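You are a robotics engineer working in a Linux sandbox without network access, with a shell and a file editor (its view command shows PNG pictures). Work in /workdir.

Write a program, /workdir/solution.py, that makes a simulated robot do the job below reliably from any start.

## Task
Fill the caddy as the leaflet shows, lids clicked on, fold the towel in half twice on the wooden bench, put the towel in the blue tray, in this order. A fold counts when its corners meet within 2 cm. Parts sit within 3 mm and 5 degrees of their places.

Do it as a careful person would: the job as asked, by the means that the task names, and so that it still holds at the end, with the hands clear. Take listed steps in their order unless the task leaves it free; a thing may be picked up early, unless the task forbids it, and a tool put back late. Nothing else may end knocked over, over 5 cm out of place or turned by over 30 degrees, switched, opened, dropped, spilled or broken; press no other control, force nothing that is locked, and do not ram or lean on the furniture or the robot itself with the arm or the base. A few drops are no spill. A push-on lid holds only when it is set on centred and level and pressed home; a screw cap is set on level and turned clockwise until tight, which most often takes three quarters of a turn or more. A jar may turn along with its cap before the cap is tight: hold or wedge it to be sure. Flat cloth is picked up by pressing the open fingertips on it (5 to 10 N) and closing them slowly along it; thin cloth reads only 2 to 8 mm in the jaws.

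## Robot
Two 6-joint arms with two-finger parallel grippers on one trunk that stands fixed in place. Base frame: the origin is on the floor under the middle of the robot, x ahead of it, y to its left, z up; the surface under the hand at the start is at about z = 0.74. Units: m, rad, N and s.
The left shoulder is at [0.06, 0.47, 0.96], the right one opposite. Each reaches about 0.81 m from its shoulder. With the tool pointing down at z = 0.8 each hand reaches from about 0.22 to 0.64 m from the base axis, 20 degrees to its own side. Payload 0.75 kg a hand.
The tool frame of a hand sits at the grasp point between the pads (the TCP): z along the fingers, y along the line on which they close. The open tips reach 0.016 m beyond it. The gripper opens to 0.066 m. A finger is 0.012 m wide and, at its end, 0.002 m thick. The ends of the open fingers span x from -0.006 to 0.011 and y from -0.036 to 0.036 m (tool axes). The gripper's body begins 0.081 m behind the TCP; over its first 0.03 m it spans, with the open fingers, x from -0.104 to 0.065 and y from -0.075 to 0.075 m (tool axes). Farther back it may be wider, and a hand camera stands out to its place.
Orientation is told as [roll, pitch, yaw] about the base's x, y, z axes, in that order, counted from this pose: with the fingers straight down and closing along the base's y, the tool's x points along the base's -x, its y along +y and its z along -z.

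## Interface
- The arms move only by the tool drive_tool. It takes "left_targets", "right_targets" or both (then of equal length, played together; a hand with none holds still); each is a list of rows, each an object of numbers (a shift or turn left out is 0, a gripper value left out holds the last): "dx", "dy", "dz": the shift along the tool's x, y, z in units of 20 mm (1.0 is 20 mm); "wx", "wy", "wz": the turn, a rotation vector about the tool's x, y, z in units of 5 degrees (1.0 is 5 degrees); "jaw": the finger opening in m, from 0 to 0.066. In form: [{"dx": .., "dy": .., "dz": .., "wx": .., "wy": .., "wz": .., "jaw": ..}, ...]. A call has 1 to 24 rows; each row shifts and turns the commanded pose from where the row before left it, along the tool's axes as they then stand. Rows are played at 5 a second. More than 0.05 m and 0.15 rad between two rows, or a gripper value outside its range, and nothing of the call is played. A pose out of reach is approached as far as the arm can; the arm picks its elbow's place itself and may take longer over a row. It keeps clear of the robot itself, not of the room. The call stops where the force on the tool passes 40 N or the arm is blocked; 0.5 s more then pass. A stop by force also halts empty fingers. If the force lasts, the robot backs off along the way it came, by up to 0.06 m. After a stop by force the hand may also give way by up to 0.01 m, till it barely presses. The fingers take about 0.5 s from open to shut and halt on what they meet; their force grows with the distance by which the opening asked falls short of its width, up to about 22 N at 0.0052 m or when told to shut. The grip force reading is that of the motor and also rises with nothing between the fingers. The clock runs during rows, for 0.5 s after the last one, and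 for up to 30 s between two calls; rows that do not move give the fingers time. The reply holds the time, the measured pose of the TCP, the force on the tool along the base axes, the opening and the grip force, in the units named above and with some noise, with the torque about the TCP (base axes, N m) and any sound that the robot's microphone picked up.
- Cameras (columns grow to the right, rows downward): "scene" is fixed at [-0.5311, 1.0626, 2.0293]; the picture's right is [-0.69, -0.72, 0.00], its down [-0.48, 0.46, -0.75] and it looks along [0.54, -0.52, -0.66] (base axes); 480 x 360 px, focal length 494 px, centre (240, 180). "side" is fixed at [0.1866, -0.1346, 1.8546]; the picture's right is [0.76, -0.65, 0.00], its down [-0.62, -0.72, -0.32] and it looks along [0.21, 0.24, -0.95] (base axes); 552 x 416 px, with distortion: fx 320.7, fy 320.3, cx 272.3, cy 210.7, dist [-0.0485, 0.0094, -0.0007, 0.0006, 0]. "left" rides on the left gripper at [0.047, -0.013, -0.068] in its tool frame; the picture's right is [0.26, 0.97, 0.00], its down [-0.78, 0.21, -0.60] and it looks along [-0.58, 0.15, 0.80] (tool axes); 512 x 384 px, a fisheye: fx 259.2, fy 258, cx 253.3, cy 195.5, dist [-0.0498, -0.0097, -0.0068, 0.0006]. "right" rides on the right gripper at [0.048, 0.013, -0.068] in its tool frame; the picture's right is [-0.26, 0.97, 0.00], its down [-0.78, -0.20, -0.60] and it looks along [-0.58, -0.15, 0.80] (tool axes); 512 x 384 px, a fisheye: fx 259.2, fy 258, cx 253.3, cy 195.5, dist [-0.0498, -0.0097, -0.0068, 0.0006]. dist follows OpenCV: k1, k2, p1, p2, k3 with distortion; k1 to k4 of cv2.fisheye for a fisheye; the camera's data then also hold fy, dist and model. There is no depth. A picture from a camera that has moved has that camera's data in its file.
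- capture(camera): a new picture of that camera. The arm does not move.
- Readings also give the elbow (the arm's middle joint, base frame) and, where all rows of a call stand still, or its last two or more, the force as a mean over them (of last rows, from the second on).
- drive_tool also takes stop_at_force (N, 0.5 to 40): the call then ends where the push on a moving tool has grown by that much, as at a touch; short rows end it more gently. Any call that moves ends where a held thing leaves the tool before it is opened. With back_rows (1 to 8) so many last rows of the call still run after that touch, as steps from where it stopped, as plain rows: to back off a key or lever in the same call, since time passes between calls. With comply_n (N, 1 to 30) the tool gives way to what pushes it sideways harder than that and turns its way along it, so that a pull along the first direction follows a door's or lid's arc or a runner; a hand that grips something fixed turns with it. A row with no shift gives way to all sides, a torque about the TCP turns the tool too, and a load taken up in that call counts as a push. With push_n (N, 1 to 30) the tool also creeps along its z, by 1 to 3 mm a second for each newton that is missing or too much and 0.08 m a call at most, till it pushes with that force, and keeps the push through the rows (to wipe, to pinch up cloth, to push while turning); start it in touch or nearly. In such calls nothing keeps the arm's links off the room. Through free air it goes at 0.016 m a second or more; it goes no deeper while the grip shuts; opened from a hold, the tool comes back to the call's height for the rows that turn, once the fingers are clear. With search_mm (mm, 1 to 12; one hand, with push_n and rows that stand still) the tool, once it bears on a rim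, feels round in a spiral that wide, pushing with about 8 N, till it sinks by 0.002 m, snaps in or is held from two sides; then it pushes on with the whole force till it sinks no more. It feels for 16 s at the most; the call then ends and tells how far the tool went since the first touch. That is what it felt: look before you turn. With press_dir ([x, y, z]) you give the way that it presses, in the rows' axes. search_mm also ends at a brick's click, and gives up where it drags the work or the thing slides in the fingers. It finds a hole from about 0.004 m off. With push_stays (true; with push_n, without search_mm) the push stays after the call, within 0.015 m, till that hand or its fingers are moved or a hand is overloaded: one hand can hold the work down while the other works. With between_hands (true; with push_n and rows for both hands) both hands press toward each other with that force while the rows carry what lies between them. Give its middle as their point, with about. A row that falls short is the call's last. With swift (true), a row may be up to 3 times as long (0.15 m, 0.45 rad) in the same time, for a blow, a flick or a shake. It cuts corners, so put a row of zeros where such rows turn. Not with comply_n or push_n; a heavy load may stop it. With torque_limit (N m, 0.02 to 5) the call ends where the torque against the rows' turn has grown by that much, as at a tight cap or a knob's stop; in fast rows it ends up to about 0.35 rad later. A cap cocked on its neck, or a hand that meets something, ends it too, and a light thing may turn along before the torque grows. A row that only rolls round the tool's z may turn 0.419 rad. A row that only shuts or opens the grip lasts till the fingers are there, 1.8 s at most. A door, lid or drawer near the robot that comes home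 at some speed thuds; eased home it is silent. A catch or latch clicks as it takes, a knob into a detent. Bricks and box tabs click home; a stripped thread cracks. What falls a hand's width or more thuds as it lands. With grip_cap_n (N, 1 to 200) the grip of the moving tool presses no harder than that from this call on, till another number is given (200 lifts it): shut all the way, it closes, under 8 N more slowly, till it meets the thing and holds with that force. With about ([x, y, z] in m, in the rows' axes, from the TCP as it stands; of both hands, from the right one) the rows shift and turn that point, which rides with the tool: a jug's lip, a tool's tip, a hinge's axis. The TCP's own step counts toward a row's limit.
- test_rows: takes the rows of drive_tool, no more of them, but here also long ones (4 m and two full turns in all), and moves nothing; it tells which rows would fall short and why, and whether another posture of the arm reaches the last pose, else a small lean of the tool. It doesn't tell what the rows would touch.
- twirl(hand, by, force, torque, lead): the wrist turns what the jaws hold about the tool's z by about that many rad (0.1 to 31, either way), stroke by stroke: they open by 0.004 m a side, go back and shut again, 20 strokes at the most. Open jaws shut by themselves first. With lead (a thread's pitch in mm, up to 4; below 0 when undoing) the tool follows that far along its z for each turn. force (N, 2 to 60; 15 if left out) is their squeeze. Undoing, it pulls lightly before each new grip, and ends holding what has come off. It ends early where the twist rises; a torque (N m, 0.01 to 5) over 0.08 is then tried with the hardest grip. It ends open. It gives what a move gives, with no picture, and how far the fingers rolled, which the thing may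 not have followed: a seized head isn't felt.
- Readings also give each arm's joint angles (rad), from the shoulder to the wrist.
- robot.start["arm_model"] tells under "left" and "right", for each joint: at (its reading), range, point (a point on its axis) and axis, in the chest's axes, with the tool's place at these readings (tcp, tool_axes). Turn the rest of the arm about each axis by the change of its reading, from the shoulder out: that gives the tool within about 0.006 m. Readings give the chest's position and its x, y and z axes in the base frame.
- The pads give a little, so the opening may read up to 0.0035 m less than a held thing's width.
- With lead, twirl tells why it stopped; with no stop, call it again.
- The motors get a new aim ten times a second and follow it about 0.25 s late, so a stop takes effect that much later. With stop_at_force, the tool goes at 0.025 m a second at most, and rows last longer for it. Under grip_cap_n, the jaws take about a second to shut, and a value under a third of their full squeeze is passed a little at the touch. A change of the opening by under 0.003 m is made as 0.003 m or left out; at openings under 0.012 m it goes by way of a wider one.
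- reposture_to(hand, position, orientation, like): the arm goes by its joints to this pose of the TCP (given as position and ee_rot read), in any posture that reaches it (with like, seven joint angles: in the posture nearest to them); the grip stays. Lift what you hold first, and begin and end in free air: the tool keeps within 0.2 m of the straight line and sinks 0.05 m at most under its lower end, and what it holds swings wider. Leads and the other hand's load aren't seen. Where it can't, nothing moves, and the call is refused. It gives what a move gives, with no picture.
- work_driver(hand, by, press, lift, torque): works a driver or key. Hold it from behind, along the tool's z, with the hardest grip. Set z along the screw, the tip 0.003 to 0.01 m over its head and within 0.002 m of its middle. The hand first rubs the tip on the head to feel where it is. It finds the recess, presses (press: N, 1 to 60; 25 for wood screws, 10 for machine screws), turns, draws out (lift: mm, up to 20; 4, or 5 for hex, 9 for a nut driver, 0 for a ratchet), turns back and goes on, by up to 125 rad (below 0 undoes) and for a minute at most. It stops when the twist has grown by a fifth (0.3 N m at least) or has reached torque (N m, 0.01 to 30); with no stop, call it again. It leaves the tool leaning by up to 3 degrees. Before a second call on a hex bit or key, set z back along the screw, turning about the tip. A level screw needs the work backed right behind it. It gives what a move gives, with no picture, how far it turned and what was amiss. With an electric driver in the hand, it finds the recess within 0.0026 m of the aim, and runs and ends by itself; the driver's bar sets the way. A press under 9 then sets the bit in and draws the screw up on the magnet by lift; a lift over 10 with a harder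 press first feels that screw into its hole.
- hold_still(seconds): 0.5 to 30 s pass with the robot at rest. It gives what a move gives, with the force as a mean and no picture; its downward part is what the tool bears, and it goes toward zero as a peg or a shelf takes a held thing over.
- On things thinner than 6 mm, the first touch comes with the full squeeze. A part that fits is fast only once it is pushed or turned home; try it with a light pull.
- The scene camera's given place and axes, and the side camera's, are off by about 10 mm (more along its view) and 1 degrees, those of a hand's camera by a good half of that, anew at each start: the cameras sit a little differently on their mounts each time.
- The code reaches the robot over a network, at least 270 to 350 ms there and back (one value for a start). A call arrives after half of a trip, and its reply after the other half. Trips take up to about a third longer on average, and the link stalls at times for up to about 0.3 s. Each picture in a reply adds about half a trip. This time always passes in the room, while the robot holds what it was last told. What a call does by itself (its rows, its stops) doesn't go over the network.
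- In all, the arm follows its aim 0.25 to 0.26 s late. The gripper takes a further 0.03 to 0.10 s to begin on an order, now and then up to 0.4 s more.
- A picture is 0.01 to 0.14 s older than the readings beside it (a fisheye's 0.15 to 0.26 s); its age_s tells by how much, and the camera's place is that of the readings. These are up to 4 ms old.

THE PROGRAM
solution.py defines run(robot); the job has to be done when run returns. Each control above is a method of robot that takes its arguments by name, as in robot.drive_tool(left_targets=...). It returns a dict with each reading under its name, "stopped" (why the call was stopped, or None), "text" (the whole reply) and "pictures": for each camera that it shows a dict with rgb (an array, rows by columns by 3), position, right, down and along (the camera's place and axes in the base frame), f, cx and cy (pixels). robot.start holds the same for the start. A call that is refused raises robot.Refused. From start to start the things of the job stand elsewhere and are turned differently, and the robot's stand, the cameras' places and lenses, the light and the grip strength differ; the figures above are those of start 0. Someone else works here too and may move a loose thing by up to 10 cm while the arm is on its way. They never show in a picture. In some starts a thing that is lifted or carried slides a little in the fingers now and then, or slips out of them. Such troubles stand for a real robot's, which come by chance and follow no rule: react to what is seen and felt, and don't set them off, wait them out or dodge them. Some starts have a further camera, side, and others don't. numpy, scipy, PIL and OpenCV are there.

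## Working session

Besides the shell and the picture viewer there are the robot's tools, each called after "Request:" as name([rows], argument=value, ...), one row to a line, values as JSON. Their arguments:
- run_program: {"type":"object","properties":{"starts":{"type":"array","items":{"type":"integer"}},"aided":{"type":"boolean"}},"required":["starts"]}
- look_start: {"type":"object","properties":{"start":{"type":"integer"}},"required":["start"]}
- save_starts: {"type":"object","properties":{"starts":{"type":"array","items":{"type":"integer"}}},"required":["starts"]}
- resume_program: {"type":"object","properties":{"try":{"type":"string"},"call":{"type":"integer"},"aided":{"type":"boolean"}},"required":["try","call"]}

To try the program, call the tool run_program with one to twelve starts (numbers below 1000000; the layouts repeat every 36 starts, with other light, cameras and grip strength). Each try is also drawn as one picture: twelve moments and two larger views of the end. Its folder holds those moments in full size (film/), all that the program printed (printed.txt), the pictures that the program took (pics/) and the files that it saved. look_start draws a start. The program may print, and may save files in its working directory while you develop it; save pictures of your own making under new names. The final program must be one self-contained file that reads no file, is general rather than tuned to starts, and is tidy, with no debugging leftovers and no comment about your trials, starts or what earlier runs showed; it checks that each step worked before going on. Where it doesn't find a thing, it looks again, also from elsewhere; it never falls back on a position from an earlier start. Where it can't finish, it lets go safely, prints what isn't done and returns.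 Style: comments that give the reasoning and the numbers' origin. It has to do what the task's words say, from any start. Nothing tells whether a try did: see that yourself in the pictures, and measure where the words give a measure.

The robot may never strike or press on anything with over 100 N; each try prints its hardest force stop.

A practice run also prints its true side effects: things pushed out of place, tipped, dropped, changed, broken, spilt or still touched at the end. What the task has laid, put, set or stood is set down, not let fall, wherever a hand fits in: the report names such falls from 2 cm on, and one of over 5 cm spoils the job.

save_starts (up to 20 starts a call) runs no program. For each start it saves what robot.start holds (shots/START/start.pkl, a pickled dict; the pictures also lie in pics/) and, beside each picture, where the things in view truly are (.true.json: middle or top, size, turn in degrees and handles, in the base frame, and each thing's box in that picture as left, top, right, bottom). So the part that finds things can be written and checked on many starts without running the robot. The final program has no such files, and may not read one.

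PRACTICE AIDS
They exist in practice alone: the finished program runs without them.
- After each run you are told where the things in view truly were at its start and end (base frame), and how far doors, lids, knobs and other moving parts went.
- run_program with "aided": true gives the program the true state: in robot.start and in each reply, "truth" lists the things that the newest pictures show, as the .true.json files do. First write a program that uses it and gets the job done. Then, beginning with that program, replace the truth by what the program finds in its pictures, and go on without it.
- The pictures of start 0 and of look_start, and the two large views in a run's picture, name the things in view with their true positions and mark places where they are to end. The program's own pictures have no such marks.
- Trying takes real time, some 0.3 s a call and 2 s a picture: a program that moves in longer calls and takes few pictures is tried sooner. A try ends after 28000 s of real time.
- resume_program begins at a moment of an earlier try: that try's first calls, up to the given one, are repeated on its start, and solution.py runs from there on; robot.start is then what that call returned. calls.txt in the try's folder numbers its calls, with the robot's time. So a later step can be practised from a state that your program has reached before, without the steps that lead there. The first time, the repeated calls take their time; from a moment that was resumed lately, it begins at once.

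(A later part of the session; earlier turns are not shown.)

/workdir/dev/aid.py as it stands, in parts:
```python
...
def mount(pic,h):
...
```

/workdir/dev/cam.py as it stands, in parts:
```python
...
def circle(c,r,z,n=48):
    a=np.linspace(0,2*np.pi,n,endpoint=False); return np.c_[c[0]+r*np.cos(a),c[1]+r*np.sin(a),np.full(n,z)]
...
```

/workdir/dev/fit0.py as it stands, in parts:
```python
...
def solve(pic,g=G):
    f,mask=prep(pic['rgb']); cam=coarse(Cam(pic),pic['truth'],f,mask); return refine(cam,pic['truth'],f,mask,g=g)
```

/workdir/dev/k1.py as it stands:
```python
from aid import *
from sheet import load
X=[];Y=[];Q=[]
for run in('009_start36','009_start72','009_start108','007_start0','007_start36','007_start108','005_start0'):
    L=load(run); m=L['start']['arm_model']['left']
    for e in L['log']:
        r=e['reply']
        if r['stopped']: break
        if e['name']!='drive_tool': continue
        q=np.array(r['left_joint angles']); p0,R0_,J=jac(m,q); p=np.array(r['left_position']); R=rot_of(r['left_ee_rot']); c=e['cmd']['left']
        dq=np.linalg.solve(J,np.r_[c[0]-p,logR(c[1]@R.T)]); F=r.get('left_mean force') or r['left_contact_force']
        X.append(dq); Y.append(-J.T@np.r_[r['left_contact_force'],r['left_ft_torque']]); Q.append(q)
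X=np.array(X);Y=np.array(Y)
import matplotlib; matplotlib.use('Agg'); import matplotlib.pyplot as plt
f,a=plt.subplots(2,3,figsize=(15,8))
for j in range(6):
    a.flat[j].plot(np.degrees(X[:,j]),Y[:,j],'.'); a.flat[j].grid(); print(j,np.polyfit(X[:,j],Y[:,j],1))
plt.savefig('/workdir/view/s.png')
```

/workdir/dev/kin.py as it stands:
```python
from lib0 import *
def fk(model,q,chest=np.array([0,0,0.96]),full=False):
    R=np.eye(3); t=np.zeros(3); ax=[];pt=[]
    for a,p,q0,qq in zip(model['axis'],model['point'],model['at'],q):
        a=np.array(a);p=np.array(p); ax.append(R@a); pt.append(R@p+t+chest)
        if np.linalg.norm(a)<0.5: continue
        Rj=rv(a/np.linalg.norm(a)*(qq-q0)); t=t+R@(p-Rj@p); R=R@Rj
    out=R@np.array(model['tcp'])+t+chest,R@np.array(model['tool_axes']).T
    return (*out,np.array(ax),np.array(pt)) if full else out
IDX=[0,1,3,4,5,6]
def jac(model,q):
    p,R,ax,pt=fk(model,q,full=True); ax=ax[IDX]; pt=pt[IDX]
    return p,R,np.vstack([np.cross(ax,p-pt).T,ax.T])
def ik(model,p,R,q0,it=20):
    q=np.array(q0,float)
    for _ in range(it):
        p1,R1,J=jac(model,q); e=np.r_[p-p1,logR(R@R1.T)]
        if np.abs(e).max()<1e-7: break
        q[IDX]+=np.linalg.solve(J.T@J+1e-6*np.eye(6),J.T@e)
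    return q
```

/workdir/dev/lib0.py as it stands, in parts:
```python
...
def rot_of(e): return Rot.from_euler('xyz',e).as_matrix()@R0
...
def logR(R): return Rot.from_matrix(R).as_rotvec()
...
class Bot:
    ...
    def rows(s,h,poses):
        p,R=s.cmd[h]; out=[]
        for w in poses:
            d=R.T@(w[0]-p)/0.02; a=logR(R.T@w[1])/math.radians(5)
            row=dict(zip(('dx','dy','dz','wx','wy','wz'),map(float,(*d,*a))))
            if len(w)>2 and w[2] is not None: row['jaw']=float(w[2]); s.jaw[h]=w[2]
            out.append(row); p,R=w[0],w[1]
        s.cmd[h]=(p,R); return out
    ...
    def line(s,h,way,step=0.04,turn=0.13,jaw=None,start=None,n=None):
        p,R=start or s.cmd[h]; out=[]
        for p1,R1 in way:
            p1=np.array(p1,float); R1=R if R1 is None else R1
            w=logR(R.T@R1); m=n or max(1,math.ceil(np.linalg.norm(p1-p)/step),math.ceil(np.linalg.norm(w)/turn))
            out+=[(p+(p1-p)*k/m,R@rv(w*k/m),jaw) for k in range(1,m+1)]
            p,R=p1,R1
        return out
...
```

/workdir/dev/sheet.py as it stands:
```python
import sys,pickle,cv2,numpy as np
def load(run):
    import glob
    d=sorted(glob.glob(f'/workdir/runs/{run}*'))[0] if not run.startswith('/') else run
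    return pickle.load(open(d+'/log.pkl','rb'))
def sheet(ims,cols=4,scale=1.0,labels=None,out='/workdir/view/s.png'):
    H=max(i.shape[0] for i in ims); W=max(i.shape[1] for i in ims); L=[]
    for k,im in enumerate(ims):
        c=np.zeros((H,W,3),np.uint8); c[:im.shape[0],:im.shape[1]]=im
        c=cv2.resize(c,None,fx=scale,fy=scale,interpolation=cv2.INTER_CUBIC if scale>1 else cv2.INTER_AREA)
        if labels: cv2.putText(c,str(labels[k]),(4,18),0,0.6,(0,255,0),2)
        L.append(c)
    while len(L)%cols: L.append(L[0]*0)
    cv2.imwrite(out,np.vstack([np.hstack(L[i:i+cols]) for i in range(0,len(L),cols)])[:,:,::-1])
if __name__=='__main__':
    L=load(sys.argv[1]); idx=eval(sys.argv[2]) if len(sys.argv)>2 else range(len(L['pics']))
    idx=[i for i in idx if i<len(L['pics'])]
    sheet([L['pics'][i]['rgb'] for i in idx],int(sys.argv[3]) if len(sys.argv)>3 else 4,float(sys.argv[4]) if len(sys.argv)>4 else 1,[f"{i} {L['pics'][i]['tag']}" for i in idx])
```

```bash
cd /workdir; cat > dev/plot.py <<'E'
import numpy as np, cv2
COL=[(200,30,30),(30,130,30),(30,30,220),(200,120,0),(150,0,150),(0,150,150),(0,0,0)]
def panel(series,title='',W=480,H=340,line=False):
    im=np.full((H,W,3),255,np.uint8); xs=np.concatenate([np.ravel(s[0]) for s in series]); ys=np.concatenate([np.ravel(s[1]) for s in series])
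    x0,x1,y0,y1=xs.min(),xs.max()+1e-9,ys.min(),ys.max()+1e-9
    T=lambda x,y:(int(45+(x-x0)/(x1-x0)*(W-60)),int(H-25-(y-y0)/(y1-y0)*(H-50)))
    def ticks(a,b):
        st=10**np.floor(np.log10((b-a)/3)); st*=[1,2,5][int(np.searchsorted([2,5],(b-a)/3/st))]; return np.arange(np.ceil(a/st),b/st)*st
    for x in ticks(x0,x1): cv2.line(im,T(x,y0),T(x,y1),(220,)*3); cv2.putText(im,f'{x:.3g}',(T(x,y0)[0]-10,H-8),0,0.4,(0,0,0))
    for y in ticks(y0,y1): cv2.line(im,T(x0,y),T(x1,y),(220,)*3); cv2.putText(im,f'{y:.3g}',(2,T(x0,y)[1]+4),0,0.4,(0,0,0))
    for k,s in enumerate(series):
        P=[T(x,y) for x,y in zip(np.ravel(s[0]),np.ravel(s[1]))]
        for p in P: cv2.circle(im,p,2,COL[k%7],-1)
        if line: cv2.polylines(im,[np.array(P)],False,COL[k%7])
    cv2.putText(im,title,(50,16),0,0.5,(0,0,0)); return im
def show(ims,cols=3):
    from sheet import sheet; sheet(ims,cols)
E
python3 - <<'E'
s=open('/workdir/dev/k1.py').read()
s=s[:s.index('import matplotlib')]+'''from plot import *
for j in range(6): print(j,np.polyfit(X[:,j],Y[:,j],1))
show([panel([(np.degrees(X[:,j]),Y[:,j])],f'joint {j}') for j in range(6)])
'''
open('/workdir/dev/k1.py','w').write(s)
E
cd dev; python3 k1.py
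```

```text
0 [31.7928  0.0407]
1 [56.8881  0.0617]
2 [175.9325  -0.3811]
3 [0.2582 0.015 ]
4 [29.9521  0.0749]
5 [ 3.1513 -0.0002]
```

View /workdir/view/s.png

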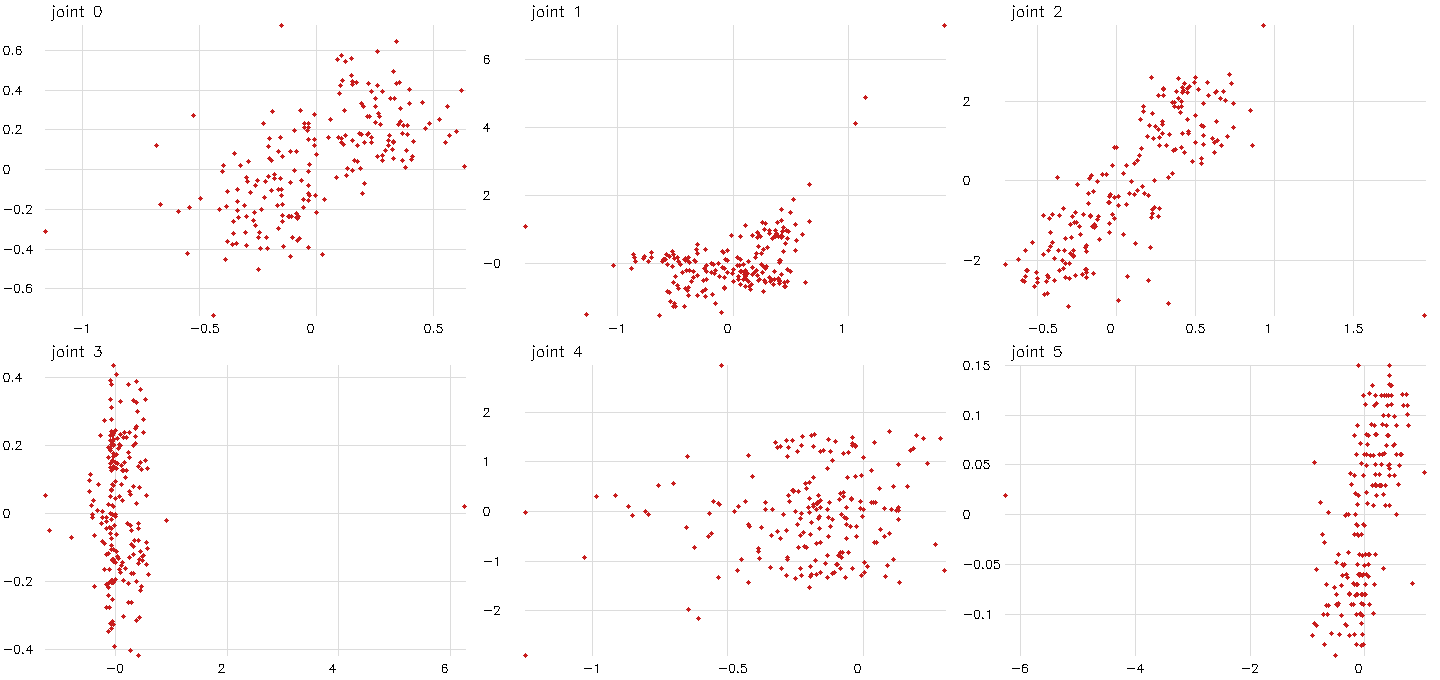

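```bash
cd /workdir; cat > dev/k1.py <<'E'
from aid import *
from sheet import load
from plot import *
S=[[] for j in range(6)]
for run in('009_start36','009_start72','009_start108'):
    L=load(run); m=L['start']['arm_model']['left']; X=[];Y=[]
    def flush():
        if len(X)>3:
            x=np.array(X);y=np.array(Y)
            for j in range(6): S[j].append((np.degrees(x[:,j]-x[0,j]),y[:,j]-y[0,j]))
        X.clear();Y.clear()
    for e in L['log']:
        r=e['reply']
        if r['stopped'] or r['left_position'][2]>0.8: flush(); continue
        if r['left_position'][2]>0.77: continue
        q=np.array(r['left_joint angles']); p0,R0_,J=jac(m,q); p=np.array(r['left_position']); R=rot_of(r['left_ee_rot']); c=e['cmd']['left']
        dq=np.linalg.solve(J,np.r_[c[0]-p,logR(c[1]@R.T)])
        X.append(dq); Y.append(-J.T@np.r_[r['left_contact_force'],r['left_ft_torque']])
    flush()
show([panel(S[j],f'joint {j}',line=True) for j in (1,2,4)])
E
cd dev; python3 k1.py
```

```text
(no output)
```

View /workdir/view/s.png

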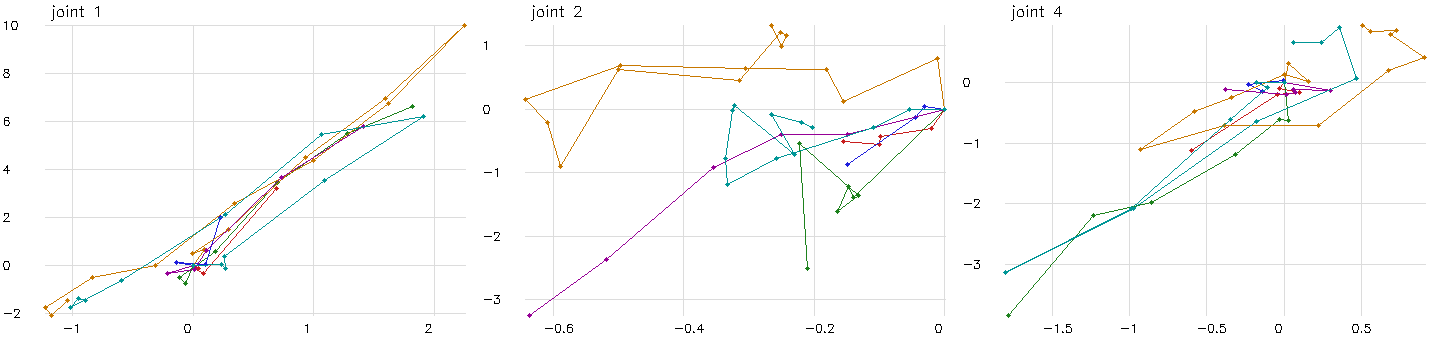

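```bash
cd /workdir; cat > dev/k2.py <<'E'
from aid import *
from sheet import load
from plot import *
ims=[]
for runs in (['007_start0'],['007_start108','007_start72','005_start1','005_start2']):
  S=[[] for j in range(6)]
  for run in runs:
    L=load(run); m=L['start']['arm_model']['left']; X=[];Q=[]; prev=None
    for e in L['log']:
        r=e['reply']
        if e['name']!='drive_tool': continue
        q=np.array(r['left_joint angles']); p=np.array(r['left_position']); R=rot_of(r['left_ee_rot']); c=e['cmd']['left']
        qm=ik(m,p,R,q); qc=ik(m,c[0],c[1],q); X.append((qc-qm)[IDX]); Q.append(qm[IDX])
    X=np.degrees(X); Q=np.degrees(Q)
    for j in range(6):
        if len(runs)==1: S[j].append((Q[:,j]-Q[0,j],X[:,j]))
        else: S[j].append((np.arcsinh(np.diff(Q[:,j])/0.2),X[1:,j].clip(-1.2,1.2)))
  ims+=[panel(S[j],f'joint {j}',line=len(runs)==1) for j in range(6)]
show(ims)
E
cd dev; python3 k2.py
```

```text
(no output)
```

View /workdir/view/s.png

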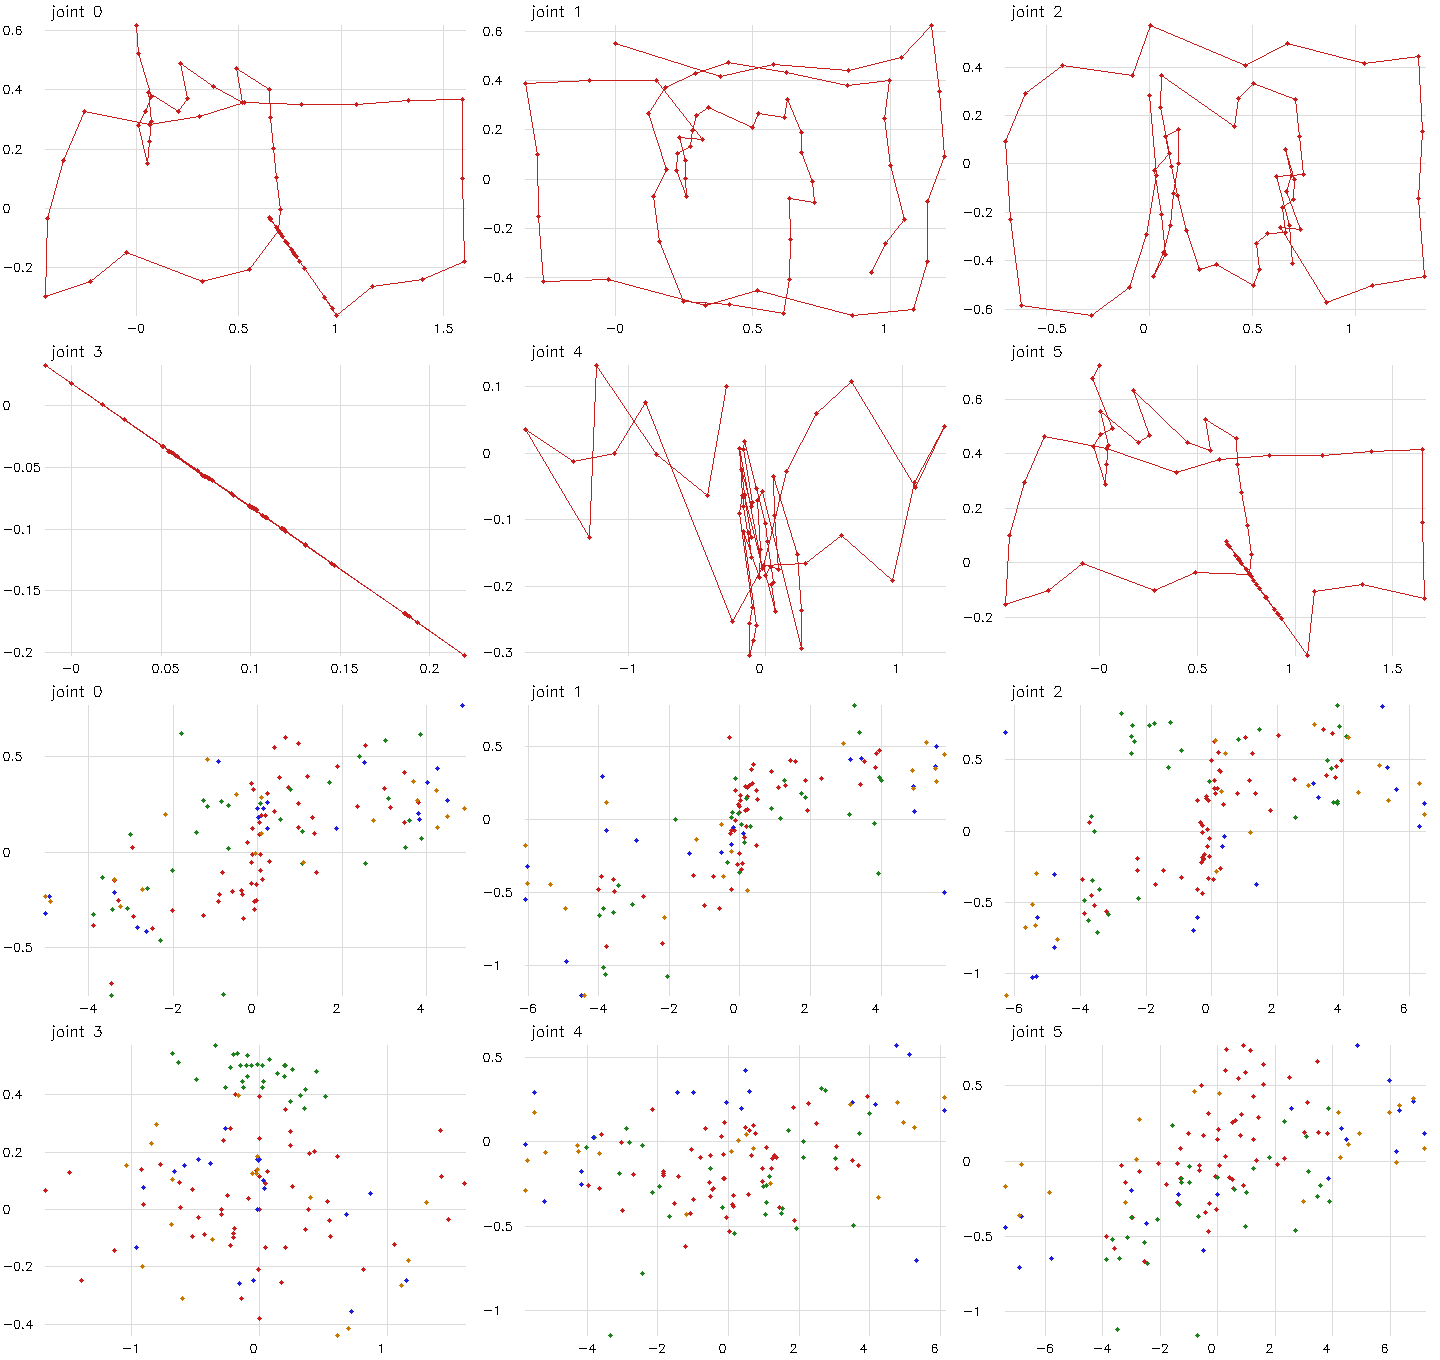

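```bash
cd /workdir; cat > dev/k3.py <<'E'
from aid import *
from sheet import load
out={}
for run in('008_start0','008_start108','008_start72'):
    L=load(run); m=mount(L['start']['pictures']['left'],'left'); model=L['start']['arm_model']['left']; rows=[]
    for i,pic in enumerate(L['pics']):
        pic['truth']=[t for t in pic['truth'] if t['name'] in('topping caddy','wooden bench') or ('foot_top_z' in t and abs(t['foot_top_z'][0]-0.74)<0.0005 and 'tray' not in t['name'])]
        try: c,good,n,med=fit0.solve(pic)
        except Exception as e: continue
        r=pic['reading']; p=np.array(r['left_position']); R=rot_of(r['left_ee_rot']); Rt=c.R@m[1].T; pt=c.p-Rt@m[0]
        pf,Rf=fk(model,r['left_joint angles'])
        rows.append(dict(i=i,p=p,R=R,pt=pt,Rt=Rt,q=np.array(r['left_joint angles']),good=good,n=n,med=med,F=r['left_contact_force'],tag=pic['tag']))
        if run!='008_start72' and good>70: print(f"{i:2d} {pic['tag'][:9]:9s} {good:3d}/{n:3d} {med:.2f}",p,'dp',((pt-p)*1000).round(1),'dR',np.degrees(logR(Rt@R.T)).round(1),'fk',((pf-p)*1000).round(1),np.degrees(logR(Rf@R.T)).round(1))
    out[run]=(model,m,rows); print()
pickle.dump(out,open('k3.pkl','wb'))
E
cd dev; time python3 k3.py
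```

```text
 0 cal       231/418 0.18 [0.3292 0.4198 1.0446] dp [1.8 0.2 1.2] dR [-2.7  0.3  2.6] fk [-0.1 -0.2  0. ] [ 0.   0.1 -0. ]
 1 cal       112/227 0.17 [0.4981 0.4184 0.9982] dp [2.7 6.6 3.4] dR [-3.8  0.2  2.8] fk [ 0.3 -0.3 -0.2] [ 0.  -0.  -0.1]
 2 cal       208/326 0.21 [0.3125 0.3793 0.9718] dp [0.3 0.2 2.3] dR [-2.7  0.8  3.3] fk [ 0.3 -0.2  0.4] [-0.1 -0.1  0.1]
 3 cal       234/407 0.20 [0.3311 0.4179 0.9505] dp [0.5 1.4 0.8] dR [-3.2  0.   3.2] fk [0.2 0.4 0.4] [ 0.  0. -0.]
 7 over      108/260 0.15 [0.409  0.3965 0.8665] dp [-0.4  2.2  0.4] dR [-2.5 -0.1  3.9] fk [-0.  -0.2  0.1] [-0.1 -0.  -0.1]
 8 over      116/256 0.22 [0.4106 0.3969 0.847 ] dp [-0.4  2.7  0.5] dR [-2.4 -0.3  4. ] fk [0.  0.4 0.2] [ 0.1  0.  -0.1]
 9 over      105/253 0.20 [0.4108 0.3983 0.8456] dp [-0.5  2.7  0.4] dR [-2.4 -0.3  4. ] fk [ 0.2 -0.1 -0. ] [-0.  -0.  -0.1]
10 over      114/252 0.19 [0.4108 0.3997 0.8453] dp [-0.6  2.5  0.4] dR [-2.4 -0.4  4.1] fk [ 0.4 -0.3  0.2] [-0.1 -0.1  0.1]
12 after     142/280 0.28 [0.4119 0.4124 0.8649] dp [-0.2  3.2  0.4] dR [-2.9 -0.3  4. ] fk [ 0.1  0.1 -0.3] [-0.   0.1  0.1]
16 over       98/250 0.19 [0.3468 0.4    0.8346] dp [-0.5  1.9  0.8] dR [-2.1 -0.2  4.4] fk [-0.3 -0.2 -0.1] [-0.   0.1  0.1]
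17 over      101/246 0.19 [0.3493 0.3997 0.8205] dp [-0.3  2.7  0.6] dR [-1.9 -0.1  4.5] fk [0.1 0.2 0.2] [ 0. -0.  0.]
18 over       90/237 0.17 [0.3482 0.4023 0.8181] dp [-0.2  2.6  0.5] dR [-1.9 -0.3  4.5] fk [-0.3  0.4 -0.2] [0.1 0.1 0. ]
20 after     117/274 0.24 [0.3385 0.3978 0.8404] dp [-1.2  1.7  0.9] dR [-2.1 -0.1  4.1] fk [ 0.1 -0.1  0.2] [-0.  -0.1 -0. ]
24 over       83/179 0.16 [0.4014 0.3889 0.9113] dp [-1.3  1.3  0.9] dR [-2.7  0.   3.6] fk [ 0.1  0.3 -0. ] [0.1 0.  0.1]
26 over       81/172 0.23 [0.4042 0.393  0.8903] dp [-1.2  2.9  0.2] dR [-3.1 -0.2  3.5] fk [-0.   0.3 -0.1] [ 0.   0.1 -0.1]
29 in         75/166 0.20 [0.4121 0.3921 0.8556] dp [-0.7  3.   0.8] dR [-2.8  0.2  3.9] fk [0.1 0.4 0.2] [-0.   0.   0.1]
30 after     113/220 0.15 [0.3993 0.395  0.8899] dp [-1.8  3.   0.2] dR [-3.2 -0.3  3.8] fk [ 0.2 -0.1  0.1] [ 0.   0.  -0.1]
34 over      116/219 0.17 [0.3461 0.3937 0.9716] dp [-1.   0.3  0.9] dR [-2.9  0.2  2.9] fk [-0.4  0.3 -0.1] [ 0.   0.1 -0. ]
42 after     121/294 0.34 [-0.258   0.2605  0.9904] dp [-9.1  7.6 -1.9] dR [0.7 0.5 2.7] fk [-0.3 -0.1 -0.1] [0.1 0.  0.1]

 0 cal       264/405 0.17 [0.3278 0.4177 1.0442] dp [0.9 0.3 1.1] dR [-3.2  0.2  2.2] fk [-0.1  0.2 -0.2] [ 0.  -0.   0.1]
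 1 cal       140/248 0.20 [0.4974 0.4191 0.9981] dp [3.6 5.  3.8] dR [-4.1  0.5  2.6] fk [ 0.  -0.4 -0. ] [ 0. -0.  0.]
 2 cal       246/349 0.18 [0.3116 0.3847 0.9736] dp [ 1.3 -0.8  2.7] dR [-2.9  0.9  2.7] fk [-0.1 -0.2  0.3] [ 0.  0. -0.]
 3 cal       269/420 0.20 [0.3312 0.4196 0.9503] dp [-0.1  0.6  1.1] dR [-3.2  0.4  2.7] fk [-0.3  0.2 -0.2] [ 0.   0.1 -0.1]
 4 pre syrup  78/126 0.19 [0.5747 0.3237 0.8685] dp [0.7 3.2 3.9] dR [-3.5  0.8  2.9] fk [0.3 0.6 0.5] [ 0.1 -0.   0. ]
 7 over      106/275 0.35 [0.4088 0.3945 0.8674] dp [ 6.7  3.3 -0.6] dR [-3.2  4.4  3.3] fk [ 0.4 -0.2 -0.2] [ 0.   0.  -0.1]
 8 over      114/272 0.45 [0.4102 0.3968 0.8469] dp [2.1 2.7 0.2] dR [-2.6  2.2  3.6] fk [ 0.2 -0.2  0.5] [ 0.1 -0.1  0. ]
 9 over      136/273 0.32 [0.4095 0.397  0.8465] dp [-0.   3.   0.2] dR [-2.8  0.4  3.5] fk [ 0.1 -0.2  0.3] [ 0. -0. -0.]
10 in        107/260 0.32 [0.4121 0.4004 0.8205] dp [1.8 2.7 0.1] dR [-2.3  1.3  4. ] fk [-0.1  0.2 -0.1] [0.1 0.  0. ]
11 after     121/280 0.37 [0.4137 0.4135 0.8698] dp [ 4.2  1.7 -0. ] dR [-2.8  3.   3.4] fk [-0.  -0.3  0.1] [ 0.1  0.  -0.1]
12 pre sugar  83/186 0.22 [0.4224 0.5483 0.8422] dp [ 5.1  3.2 -2.1] dR [-3.1  3.4  3.9] fk [ 0.2 -0.  -0.3] [ 0.   0.1 -0. ]
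14 held       79/211 0.26 [0.4157 0.5401 0.9123] dp [ 3.3  9.5 -0.8] dR [-5.7  0.5  3.5] fk [ 0.7 -0.3  0.5] [-0.  -0.2  0.1]
17 over       75/240 0.28 [0.348  0.3995 0.8183] dp [ 6.2  3.6 -5.7] dR [0.2 4.9 4.3] fk [-0.3  0.  -0.3] [ 0.1 -0.  -0. ]
19 after     111/290 0.47 [0.3463 0.4055 0.8475] dp [3.3 1.  1.1] dR [-1.9  2.8  3.8] fk [-0.3  0.1 -0.2] [0.  0.1 0. ]
20 pre bottl  74/206 0.36 [0.3572 0.5445 0.8231] dp [4.3 4.4 0.4] dR [-3.1  3.2  3.9] fk [-0.1  0.1 -0.3] [-0. -0.  0.]
22 held       97/235 0.26 [0.3553 0.5465 0.8972] dp [ 1.7  2.5 -4.3] dR [-3.8 -1.2  3.4] fk [-0.1  0.5 -0.4] [-0.  -0.   0.1]
23 over       98/193 0.22 [0.4077 0.3974 0.9121] dp [2.4 0.5 0.9] dR [-2.7  1.3  3. ] fk [-0.1  0.  -0.5] [ 0.1  0.1 -0.1]
24 over       96/189 0.21 [0.4122 0.3956 0.8996] dp [0.5 1.  1. ] dR [-2.7  0.7  3.2] fk [0.1 0.3 0.2] [ 0.1  0.  -0. ]
25 over       88/195 0.44 [0.4081 0.398  0.8935] dp [7.1 0.7 1. ] dR [-2.5  3.7  3.3] fk [ 0.2 -0.3  0.1] [ 0.  -0.  -0.2]
27 in         95/201 0.21 [0.4093 0.4004 0.8639] dp [-1.   3.1  0.4] dR [-3.3  0.2  3.3] fk [-0.3 -0.5 -0.2] [-0.  -0.  -0.1]
28 in         90/192 0.35 [0.414  0.4003 0.8598] dp [2.  1.3 0.4] dR [-2.4  1.8  3.6] fk [ 0.1  0.  -0. ] [ 0. -0.  0.]
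29 in         83/191 0.25 [0.4189 0.4    0.8561] dp [4.2 1.2 0.8] dR [-2.   3.2  3.5] fk [0.1 0.2 0.3] [ 0.  -0.   0.1]
30 after      98/243 0.38 [0.4043 0.4021 0.8897] dp [3.  3.5 0.9] dR [-3.7  0.4  3.6] fk [-0.3 -0.2 -0.3] [ 0.   0.1 -0. ]
36 over       74/213 0.42 [0.3523 0.4011 0.8369] dp [3.2 2.  1.2] dR [-1.7  2.5  3.1] fk [-0.1  0.4  0.1] [0.  0.1 0. ]
39 in         72/203 0.24 [0.3449 0.4047 0.8315] dp [3.3 2.8 1.6] dR [-2.   2.3  1.9] fk [-0.6 -0.1 -0.4] [0.  0.1 0. ]


real	1m36.053s
user	1m28.653s
sys	0m9.643s
```

```bash
cd /workdir/dev; cat t2.py | head -30; cat > k4.py <<'E'
from aid import *
from sheet import load
C=pickle.load(open('cams005.pkl','rb')); print(type(C),list(C)[:3] if isinstance(C,dict) else len(C))
k=list(C)[0]; print(type(C[k]),C[k][0])
E
python3 k4.py | cut -c1-600
```

```text
from sheet import *
from cam import *
ims=[];lab=[]
for s,i in ((0,3),(0,7),(0,10),(1,3),(1,7),(1,10),(2,3),(2,7),(3,3)):
    L=load(f'005_start{s}'); p=L['pics'][i]
    ims.append(overlay(Cam(p),p['truth'],2)); lab.append(f'{s} {i}')
sheet(ims,3,0.64,lab)
<class 'dict'> [0, 1, 2]
<class 'list'> (array([[-0.31  ,  0.7785,  0.5458],
       [ 0.9499,  0.2783,  0.1425],
       [-0.041 ,  0.5626, -0.8257]]), array([0.2878, 0.4075, 1.1402]))
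```

```bash
cd /workdir/dev; cat > k4.py <<'E'
from aid import *
from sheet import load
C=pickle.load(open('cams005.pkl','rb'))
for s in C:
    L=load(f'005_start{s}'); m=mount(L['start']['pictures']['left'],'left'); model=L['start']['arm_model']['left']; rows=[]
    for pic,(Rc,pc) in zip(L['pics'],C[s]):
        r=pic['reading']; p=np.array(r['left_position']); R=rot_of(r['left_ee_rot']); Rt=Rc@m[1].T; pt=pc-Rt@m[0]; q=np.array(r['left_joint angles'])
        rows.append((p,R,pt,Rt,q))
        if len(rows)<17: print(p,q[IDX].round(2),'dp',((pt-p)*1000).round(1),'dR',np.degrees(logR(Rt@R.T)).round(1))
    def res(x,kind):
        o=np.zeros(7); o[IDX]=x[:6]; out=[]
        for p,R,pt,Rt,q in rows:
            p0,R0_=fk(model,q); p1,R1=fk(model,q+o); Rm=R1@R0_.T@R@rv(x[6:9]); pm=p+Rm@x[9:12]+x[12:15]+(p1-p0)*(kind!='rot')
            out.append(np.r_[(pm-pt)/0.0015,logR(Rm@Rt.T)/0.007])
        return np.r_[np.concatenate(out),x[:6]/0.05,x[6:9]/0.01,x[9:12]/(0.01 if kind in('tool','both') else 0.001),x[12:]/(0.01 if kind in('base','both','rot') else 0.0005)]
    for kind in('joints','tool','base','both','rot'):
        r=least_squares(res,np.zeros(15),args=(kind,),x_scale=0.01,loss='soft_l1'); e=r.fun[:-15].reshape(-1,6)
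        print(s,kind,round(r.cost,1),'q',np.degrees(r.x[:6]).round(1),'mr',np.degrees(r.x[6:9]).round(1),'tool',(r.x[9:12]*1000).round(1),'base',(r.x[12:]*1000).round(1),'mad',(np.median(np.abs(e),0)*1.48*[1.5,1.5,1.5,.4,.4,.4]).round(2))
E
python3 k4.py
```

```text
[0.329  0.4204 1.0759] [ 0.18 -0.27  1.81  0.    1.62  0.18] dp [3.2 1.5 2.4] dR [-2.8  0.6  2.3]
[0.4201 0.4204 1.0496] [0.14 0.2  1.38 0.   1.84 0.14] dp [0.5 3.1 0.8] dR [-2.6 -0.2  2.4]
[0.4991 0.4176 0.9989] [0.12 0.43 1.18 0.   1.72 0.12] dp [1.5 4.1 1.3] dR [-2.9 -0.1  2.5]
[0.3031 0.3798 0.9804] [ 0.35 -0.29  2.14  0.    1.29  0.36] dp [-0.4  0.3  2. ] dR [-2.7  0.3  3.1]
[0.3019 0.3802 0.9797] [ 0.36 -0.29  2.15 -0.    1.28  1.23] dp [ 1.3 -1.   3. ] dR [-2.4  1.2  3.1]
[0.3003 0.3793 0.9797] [ 0.36 -0.3   2.15  0.    1.28 -0.51] dp [0.6 0.7 1.8] dR [-3.   0.4  3.1]
[0.4187 0.303  0.9794] [ 0.44  0.15  1.65 -0.    1.35  1.83] dp [1.1 1.6 4.6] dR [-2.9  1.1  3.2]
[0.5176 0.3791 0.9795] [0.2  0.4  1.29 0.   1.47 2.8 ] dp [-0.1 -3.1  1.1] dR [-1.8  0.3  2.8]
[0.4517 0.498  0.9749] [-0.07  0.15  1.66  0.    1.34 -0.08] dp [4.8 0.9 0. ] dR [-2.4  0.4  2.9]
[0.4486 0.5182 0.9759] [-0.13  0.15  1.66  0.    1.34 -1.7 ] dp [14.3  2.5  5. ] dR [-2.4  1.7  1.9]
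[0.6017 0.4522 0.9781] [ 0.03  0.74  0.71  0.    1.7  -1.54] dp [1.5 0.2 1.8] dR [-2.4 -0.5  2. ]
[0.602  0.4531 0.968 ] [0.03 0.57 1.04 0.   1.37 0.03] dp [3.7 8.5 1.4] dR [-4.2  0.4  2.5]
[0.4014 0.4501 0.9586] [ 0.06 -0.19  2.17  0.    0.83  0.06] dp [1.9 3.2 0.8] dR [-3.3 -0.1  3.3]
[0.3301 0.4234 1.0752] [ 0.17 -0.27  1.81  0.    1.62  0.17] dp [2.5 3.6 1. ] dR [-3.3  0.4  2.3]
[0.351  0.3724 0.924 ] [ 0.32 -0.07  2.12  0.    1.08  0.33] dp [0.2 0.4 1.4] dR [-2.5  0.3  3.6]
[0.3509 0.3722 0.9045] [ 0.32 -0.04  2.16  0.    1.01  1.02] dp [ 0.3 -0.1  1.6] dR [-2.2  0.7  3.8]
0 joints 47.8 q [-1.3  0.1 -0.4  2.6  0.2  1. ] mr [ 0.3 -0.1 -0. ] tool [-0.1  2.3 -0.2] base [0.1 0.3 0.1] mad [2.48 1.73 0.72 0.22 0.51 0.05]
0 tool 46.0 q [-1.3  0.2 -0.5  2.6  0.1  1.1] mr [ 0.3 -0.  -0. ] tool [-0.   3.  -0.5] base [0.1 0.3 0. ] mad [2.74 2.03 0.7  0.23 0.51 0.05]
0 base 43.8 q [-0.5  0.2 -0.4  2.7 -0.   1.8] mr [ 0.2 -0.  -0.1] tool [0.2 1.  0. ] base [0.8 6.8 1. ] mad [1.84 1.83 0.58 0.3  0.48 0.07]
0 both 43.2 q [-0.5  0.2 -0.5  2.7  0.   1.8] mr [ 0.2 -0.  -0.1] tool [0.4 1.7 0.6] base [0.9 5.9 1.4] mad [1.92 1.97 0.59 0.28 0.49 0.07]
0 rot 47.8 q [-0.7  0.1  0.1  2.7 -0.3  1.5] mr [ 0.2 -0.  -0.1] tool [0.2 1.  0.2] base [1.5 0.4 1.9] mad [1.88 2.21 0.8  0.22 0.51 0.06]
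[0.329  0.4225 1.0757] [ 0.18 -0.28  1.81  0.    1.62  0.18] dp [ 3.6 10.8 -0.5] dR [1.4 1.1 3.7]
[0.4174 0.4183 1.0482] [ 0.14  0.18  1.4  -0.    1.82  0.14] dp [4.7 7.  0.8] dR [2.7 1.2 3.4]
[0.4976 0.417  0.9992] [0.12 0.42 1.19 0.   1.71 0.12] dp [-0.   8.4 -0.4] dR [1.7 0.6 3.4]
[0.3024 0.3828 0.9787] [ 0.35 -0.29  2.15  0.    1.28  0.34] dp [4.4 6.9 1.7] dR [2.  0.9 3.2]
[0.3009 0.3808 0.9788] [ 0.36 -0.3   2.16 -0.    1.28  1.23] dp [3.  8.4 1.8] dR [1.8 0.9 3. ]
[0.3007 0.3809 0.9787] [ 0.36 -0.3   2.16 -0.    1.28 -0.5 ] dp [3.4 9.6 0.8] dR [1.  0.3 3. ]
[0.4187 0.303  0.9791] [ 0.44  0.15  1.65 -0.    1.34  1.83] dp [4.  6.7 1.4] dR [1.9 1.  3.2]
[0.5179 0.3787 0.9787] [ 0.2   0.39  1.3  -0.    1.45  2.8 ] dp [-0.3 -2.4 -0. ] dR [3.2 1.2 3.3]
[0.452  0.4971 0.9756] [-0.07  0.15  1.66  0.    1.34 -0.07] dp [-0.1  8.4 -4.7] dR [0.3 1.3 3.3]
[0.4496 0.5176 0.9765] [-0.12  0.15  1.67  0.    1.34 -1.69] dp [ 1.3 -3.9  2. ] dR [2.8 1.6 3. ]
[0.5998 0.4517 0.9789] [ 0.03  0.73  0.73  0.    1.69 -1.54] dp [ 1.8  0.6 -0.6] dR [1.9 1.2 3.9]
[0.6025 0.4532 0.9695] [0.03 0.57 1.04 0.   1.37 0.03] dp [-2.2  3.2 -5.5] dR [1.  0.5 3.8]
[0.4011 0.4524 0.9579] [ 0.05 -0.2   2.18  0.    0.82  0.05] dp [ 0.6  5.1 -4. ] dR [-0.4  0.9  2.8]
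[0.3272 0.4229 1.0761] [ 0.18 -0.28  1.82 -0.    1.62  0.18] dp [ 2.8 13.  -1.5] dR [0.9 0.9 3.8]
[0.3082 0.4056 0.9232] [ 0.26 -0.23  2.3   0.    1.06  0.26] dp [2.6 5.3 1.6] dR [1.8 1.  2.7]
[0.3088 0.4054 0.9033] [ 0.26 -0.19  2.33  0.    0.98  0.95] dp [2.3 4.7 1.5] dR [1.8 1.3 2.7]
1 joints 57.2 q [ 0.1  0.9 -1.  -1.6  1.4  3.6] mr [ 0.1 -0.  -0.1] tool [-1.   1.8 -0.5] base [0.5 0.1 0. ] mad [1.63 2.46 1.68 0.33 0.38 0.15]
1 tool 54.9 q [ 0.2  0.9 -0.7 -1.6  1.2  3.6] mr [ 0.1 -0.  -0.1] tool [-1.6  2.3 -1.9] base [ 0.4  0.  -0. ] mad [1.79 2.66 1.71 0.36 0.35 0.14]
1 base 53.7 q [ 0.5  0.5 -0.3 -1.5  1.3  3.9] mr [ 0.1 -0.1 -0.1] tool [-0.7  1.  -0.3] base [3.8 2.5 1.4] mad [1.19 2.75 1.3  0.44 0.27 0.13]
1 both 52.1 q [ 0.4  0.5 -0.4 -1.5  1.4  3.9] mr [ 0.1 -0.1 -0.1] tool [-1.   1.6 -4.5] base [ 3.4  1.8 -3.4] mad [1.31 2.48 1.26 0.44 0.27 0.13]
1 rot 63.8 q [-0.   0.5  0.5 -1.5  0.5  3.5] mr [ 0.1 -0.1 -0.1] tool [-1.1  0.9 -0.3] base [1.6 5.4 0.2] mad [1.83 3.04 1.69 0.45 0.22 0.14]
[0.3304 0.4189 1.0798] [ 0.19 -0.28  1.8  -0.    1.62  0.19] dp [ 3.8 -2.   3.9] dR [-0.   1.2  1.3]
[0.4183 0.4178 1.0492] [0.14 0.19 1.39 0.   1.83 0.14] dp [ 4.4 -4.   1.5] dR [0.7 1.1 1.1]
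[0.4966 0.4185 0.9991] [0.12 0.42 1.2  0.   1.71 0.11] dp [ 3.3 -2.3  0.7] dR [0.4 1.  1.2]
[0.3028 0.3806 0.9797] [ 0.35 -0.29  2.15 -0.    1.28  0.35] dp [2.2 0.2 3.9] dR [-0.4  1.3  1.5]
[0.3016 0.3798 0.9808] [ 0.36 -0.3   2.15 -0.    1.28  1.23] dp [3.  1.3 3.8] dR [-0.5  1.8  1.4]
[0.3003 0.3809 0.9798] [ 0.36 -0.3   2.15 -0.    1.29 -0.51] dp [1.9 0.1 3.2] dR [-0.6  1.   1.5]
[0.4191 0.304  0.979 ] [ 0.44  0.15  1.65 -0.    1.34  1.83] dp [4.4 1.1 2. ] dR [-0.3  2.3  1.4]
[0.5172 0.3785 0.9802] [0.2  0.39 1.3  0.   1.46 2.8 ] dp [ 1.9 -0.5 -0.1] dR [-0.6  1.6  1.3]
[0.4513 0.4976 0.9769] [-0.07  0.14  1.67  0.    1.34 -0.08] dp [ 3.4 -0.8  2. ] dR [-0.2  1.1  1.3]
[0.4482 0.5173 0.9771] [-0.13  0.14  1.67  0.01  1.34 -1.7 ] dp [3.3 0.7 1.1] dR [-1.2  0.8  1.3]
[0.5968 0.4508 0.9782] [ 0.03  0.71  0.76  0.    1.68 -1.54] dp [ 1.3  3.  -1. ] dR [-1.7  0.6  1.2]
[0.6019 0.4531 0.9696] [0.03 0.57 1.05 0.01 1.37 0.03] dp [-0.2  5.2 -4.1] dR [-1.9  0.4  1.5]
[0.3997 0.4505 0.9593] [ 0.06 -0.2   2.18  0.    0.82  0.06] dp [ 2.  -0.1  1.6] dR [-0.5  1.   1.5]
[0.3288 0.4216 1.0771] [ 0.18 -0.28  1.81  0.    1.62  0.18] dp [ 3.8 -3.4  3.4] dR [0.3 1.1 1.3]
[0.3948 0.3666 0.9245] [ 0.3   0.06  1.96 -0.    1.11  0.3 ] dp [ 2.2 -1.1  0.7] dR [0.3 1.2 1.7]
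[0.3954 0.3663 0.9046] [ 0.3   0.1   1.99 -0.    1.04  0.99] dp [2.4 0.2 1.3] dR [-0.1  1.6  1.7]
2 joints 29.0 q [-0.5  1.2 -1.2  0.9  1.1  0.7] mr [-0.5 -0.2 -0. ] tool [-0.1 -0.  -3. ] base [0.4 0.1 0.2] mad [1.26 2.04 0.51 0.49 0.14 0.1 ]
2 tool 25.8 q [-0.5  1.3 -0.9  0.9  0.7  0.7] mr [-0.5 -0.2 -0. ] tool [-0.1 -0.2 -5.4] base [0.4 0.1 0. ] mad [0.61 1.97 0.56 0.49 0.14 0.09]
2 base 24.8 q [-0.3  1.1 -0.4  0.9  0.5  0.9] mr [-0.5 -0.2 -0. ] tool [ 0.1 -0.6 -0.4] base [2.6 1.6 5.9] mad [0.66 1.44 0.48 0.48 0.16 0.1 ]
2 both 23.7 q [-0.1  1.1 -0.5  1.   0.6  1.1] mr [-0.5 -0.2 -0. ] tool [ 0.2 -0.9 -4.4] base [2.5 2.6 1.2] mad [0.36 1.45 0.44 0.48 0.16 0.1 ]
2 rot 33.8 q [1.1 0.4 0.4 1.  0.4 2.3] mr [-0.5 -0.2 -0.1] tool [ 0.  -0.6 -0.5] base [2.6 0.2 1.3] mad [1.35 1.24 1.85 0.53 0.16 0.14]
[0.3314 0.4186 1.0804] [ 0.19 -0.27  1.79  0.    1.62  0.18] dp [1.4 1.3 2.1] dR [-0.7  0.9 -1.6]
[0.4194 0.4177 1.0501] [0.14 0.19 1.38 0.   1.83 0.14] dp [-0.5 14.  -1.7] dR [-3.6  0.3 -1.7]
[0.4983 0.4191 1.0003] [0.12 0.42 1.19 0.   1.71 0.11] dp [-1.   8.4 -3.6] dR [-2.8  0.2 -1.6]
[0.3021 0.3821 0.9797] [ 0.35 -0.3   2.15  0.    1.28  0.35] dp [-0.1  0.6  0.8] dR [-0.5  0.7 -1.3]
[0.3011 0.3812 0.9795] [ 0.35 -0.3   2.16  0.    1.28  1.23] dp [-0.2  4.3  0.3] dR [-1.2  1.1 -1.3]
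[0.3012 0.3806 0.9794] [ 0.36 -0.3   2.16 -0.    1.28 -0.51] dp [1.7 0.9 1.9] dR [-0.9  1.1 -1.4]
[0.4201 0.3036 0.9795] [ 0.44  0.16  1.64 -0.    1.35  1.83] dp [0.1 4.5 2.7] dR [-1.   1.1 -1.3]
[0.5171 0.3804 0.9803] [ 0.19  0.39  1.3  -0.    1.46  2.8 ] dp [ 0.6 -1.4  2.1] dR [-0.4  1.4 -1.7]
[0.453  0.4965 0.9757] [-0.07  0.15  1.66  0.    1.34 -0.07] dp [-0.6  7.1 -8.7] dR [-2.8  0.  -1.5]
[0.4501 0.5171 0.9758] [-0.12  0.15  1.66  0.    1.34 -1.7 ] dp [ 1.7 -3.2  2. ] dR [-0.6  0.7 -1.4]
[0.5996 0.4531 0.9751] [ 0.03  0.72  0.75  0.    1.68 -1.54] dp [ 0.5 -2.9  2.8] dR [-0.4  0.6 -1.9]
[0.6021 0.4531 0.9699] [0.03 0.57 1.05 0.01 1.37 0.03] dp [ 5.6  9.5 -1.5] dR [-3.   3.1  0.7]
[0.4033 0.4517 0.9556] [ 0.05 -0.19  2.18  0.01  0.81  0.05] dp [4.9 2.7 3.9] dR [-0.8  2.  -0.9]
[0.3284 0.4236 1.0736] [ 0.17 -0.28  1.82  0.    1.61  0.18] dp [-1.6 11.3 -3.9] dR [-2.7  0.3 -1.5]
[0.2465 0.324  0.9229] [ 0.67 -0.3   2.36 -0.    1.06  0.68] dp [-0.4  2.   1. ] dR [-0.4  0.6 -1.2]
[0.2467 0.3224 0.9029] [ 0.68 -0.25  2.4  -0.01  0.98  1.38] dp [-0.1  2.   1.4] dR [-0.3  1.  -1.1]
3 joints 91.1 q [-0.9  0.3 -0.6  1.1  0.9 -2.5] mr [ 0.2 -0.1  0.1] tool [-0.7  2.   0.4] base [-0.  0.  0.] mad [1.53 3.31 1.98 0.8  0.47 0.17]
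3 tool 88.6 q [-0.8  0.2 -0.9  1.2  1.3 -2.4] mr [ 0.2 -0.1  0.1] tool [-1.4  2.8  2.6] base [-0.1 -0.   0.1] mad [2.04 3.16 1.99 0.82 0.44 0.18]
3 base 91.0 q [-0.9  0.3 -0.5  1.1  0.8 -2.5] mr [ 0.2 -0.1  0.1] tool [-0.7  2.   0.6] base [-0.1 -0.1  0.7] mad [1.42 3.3  1.93 0.8  0.48 0.17]
3 both 86.5 q [-1.1  0.4 -0.3  1.1  0.6 -2.7] mr [ 0.2 -0.1  0.1] tool [-1.6  3.   9.7] base [-0.6 -1.7 11.1] mad [1.49 3.07 1.98 0.81 0.48 0.16]
3 rot 92.0 q [-0.2  0.4  0.4  1.1 -0.  -1.8] mr [ 0.2 -0.1  0.1] tool [-0.8  1.4  0.5] base [-0.2  1.2  1.6] mad [1.28 3.08 1.56 0.76 0.43 0.16]
```

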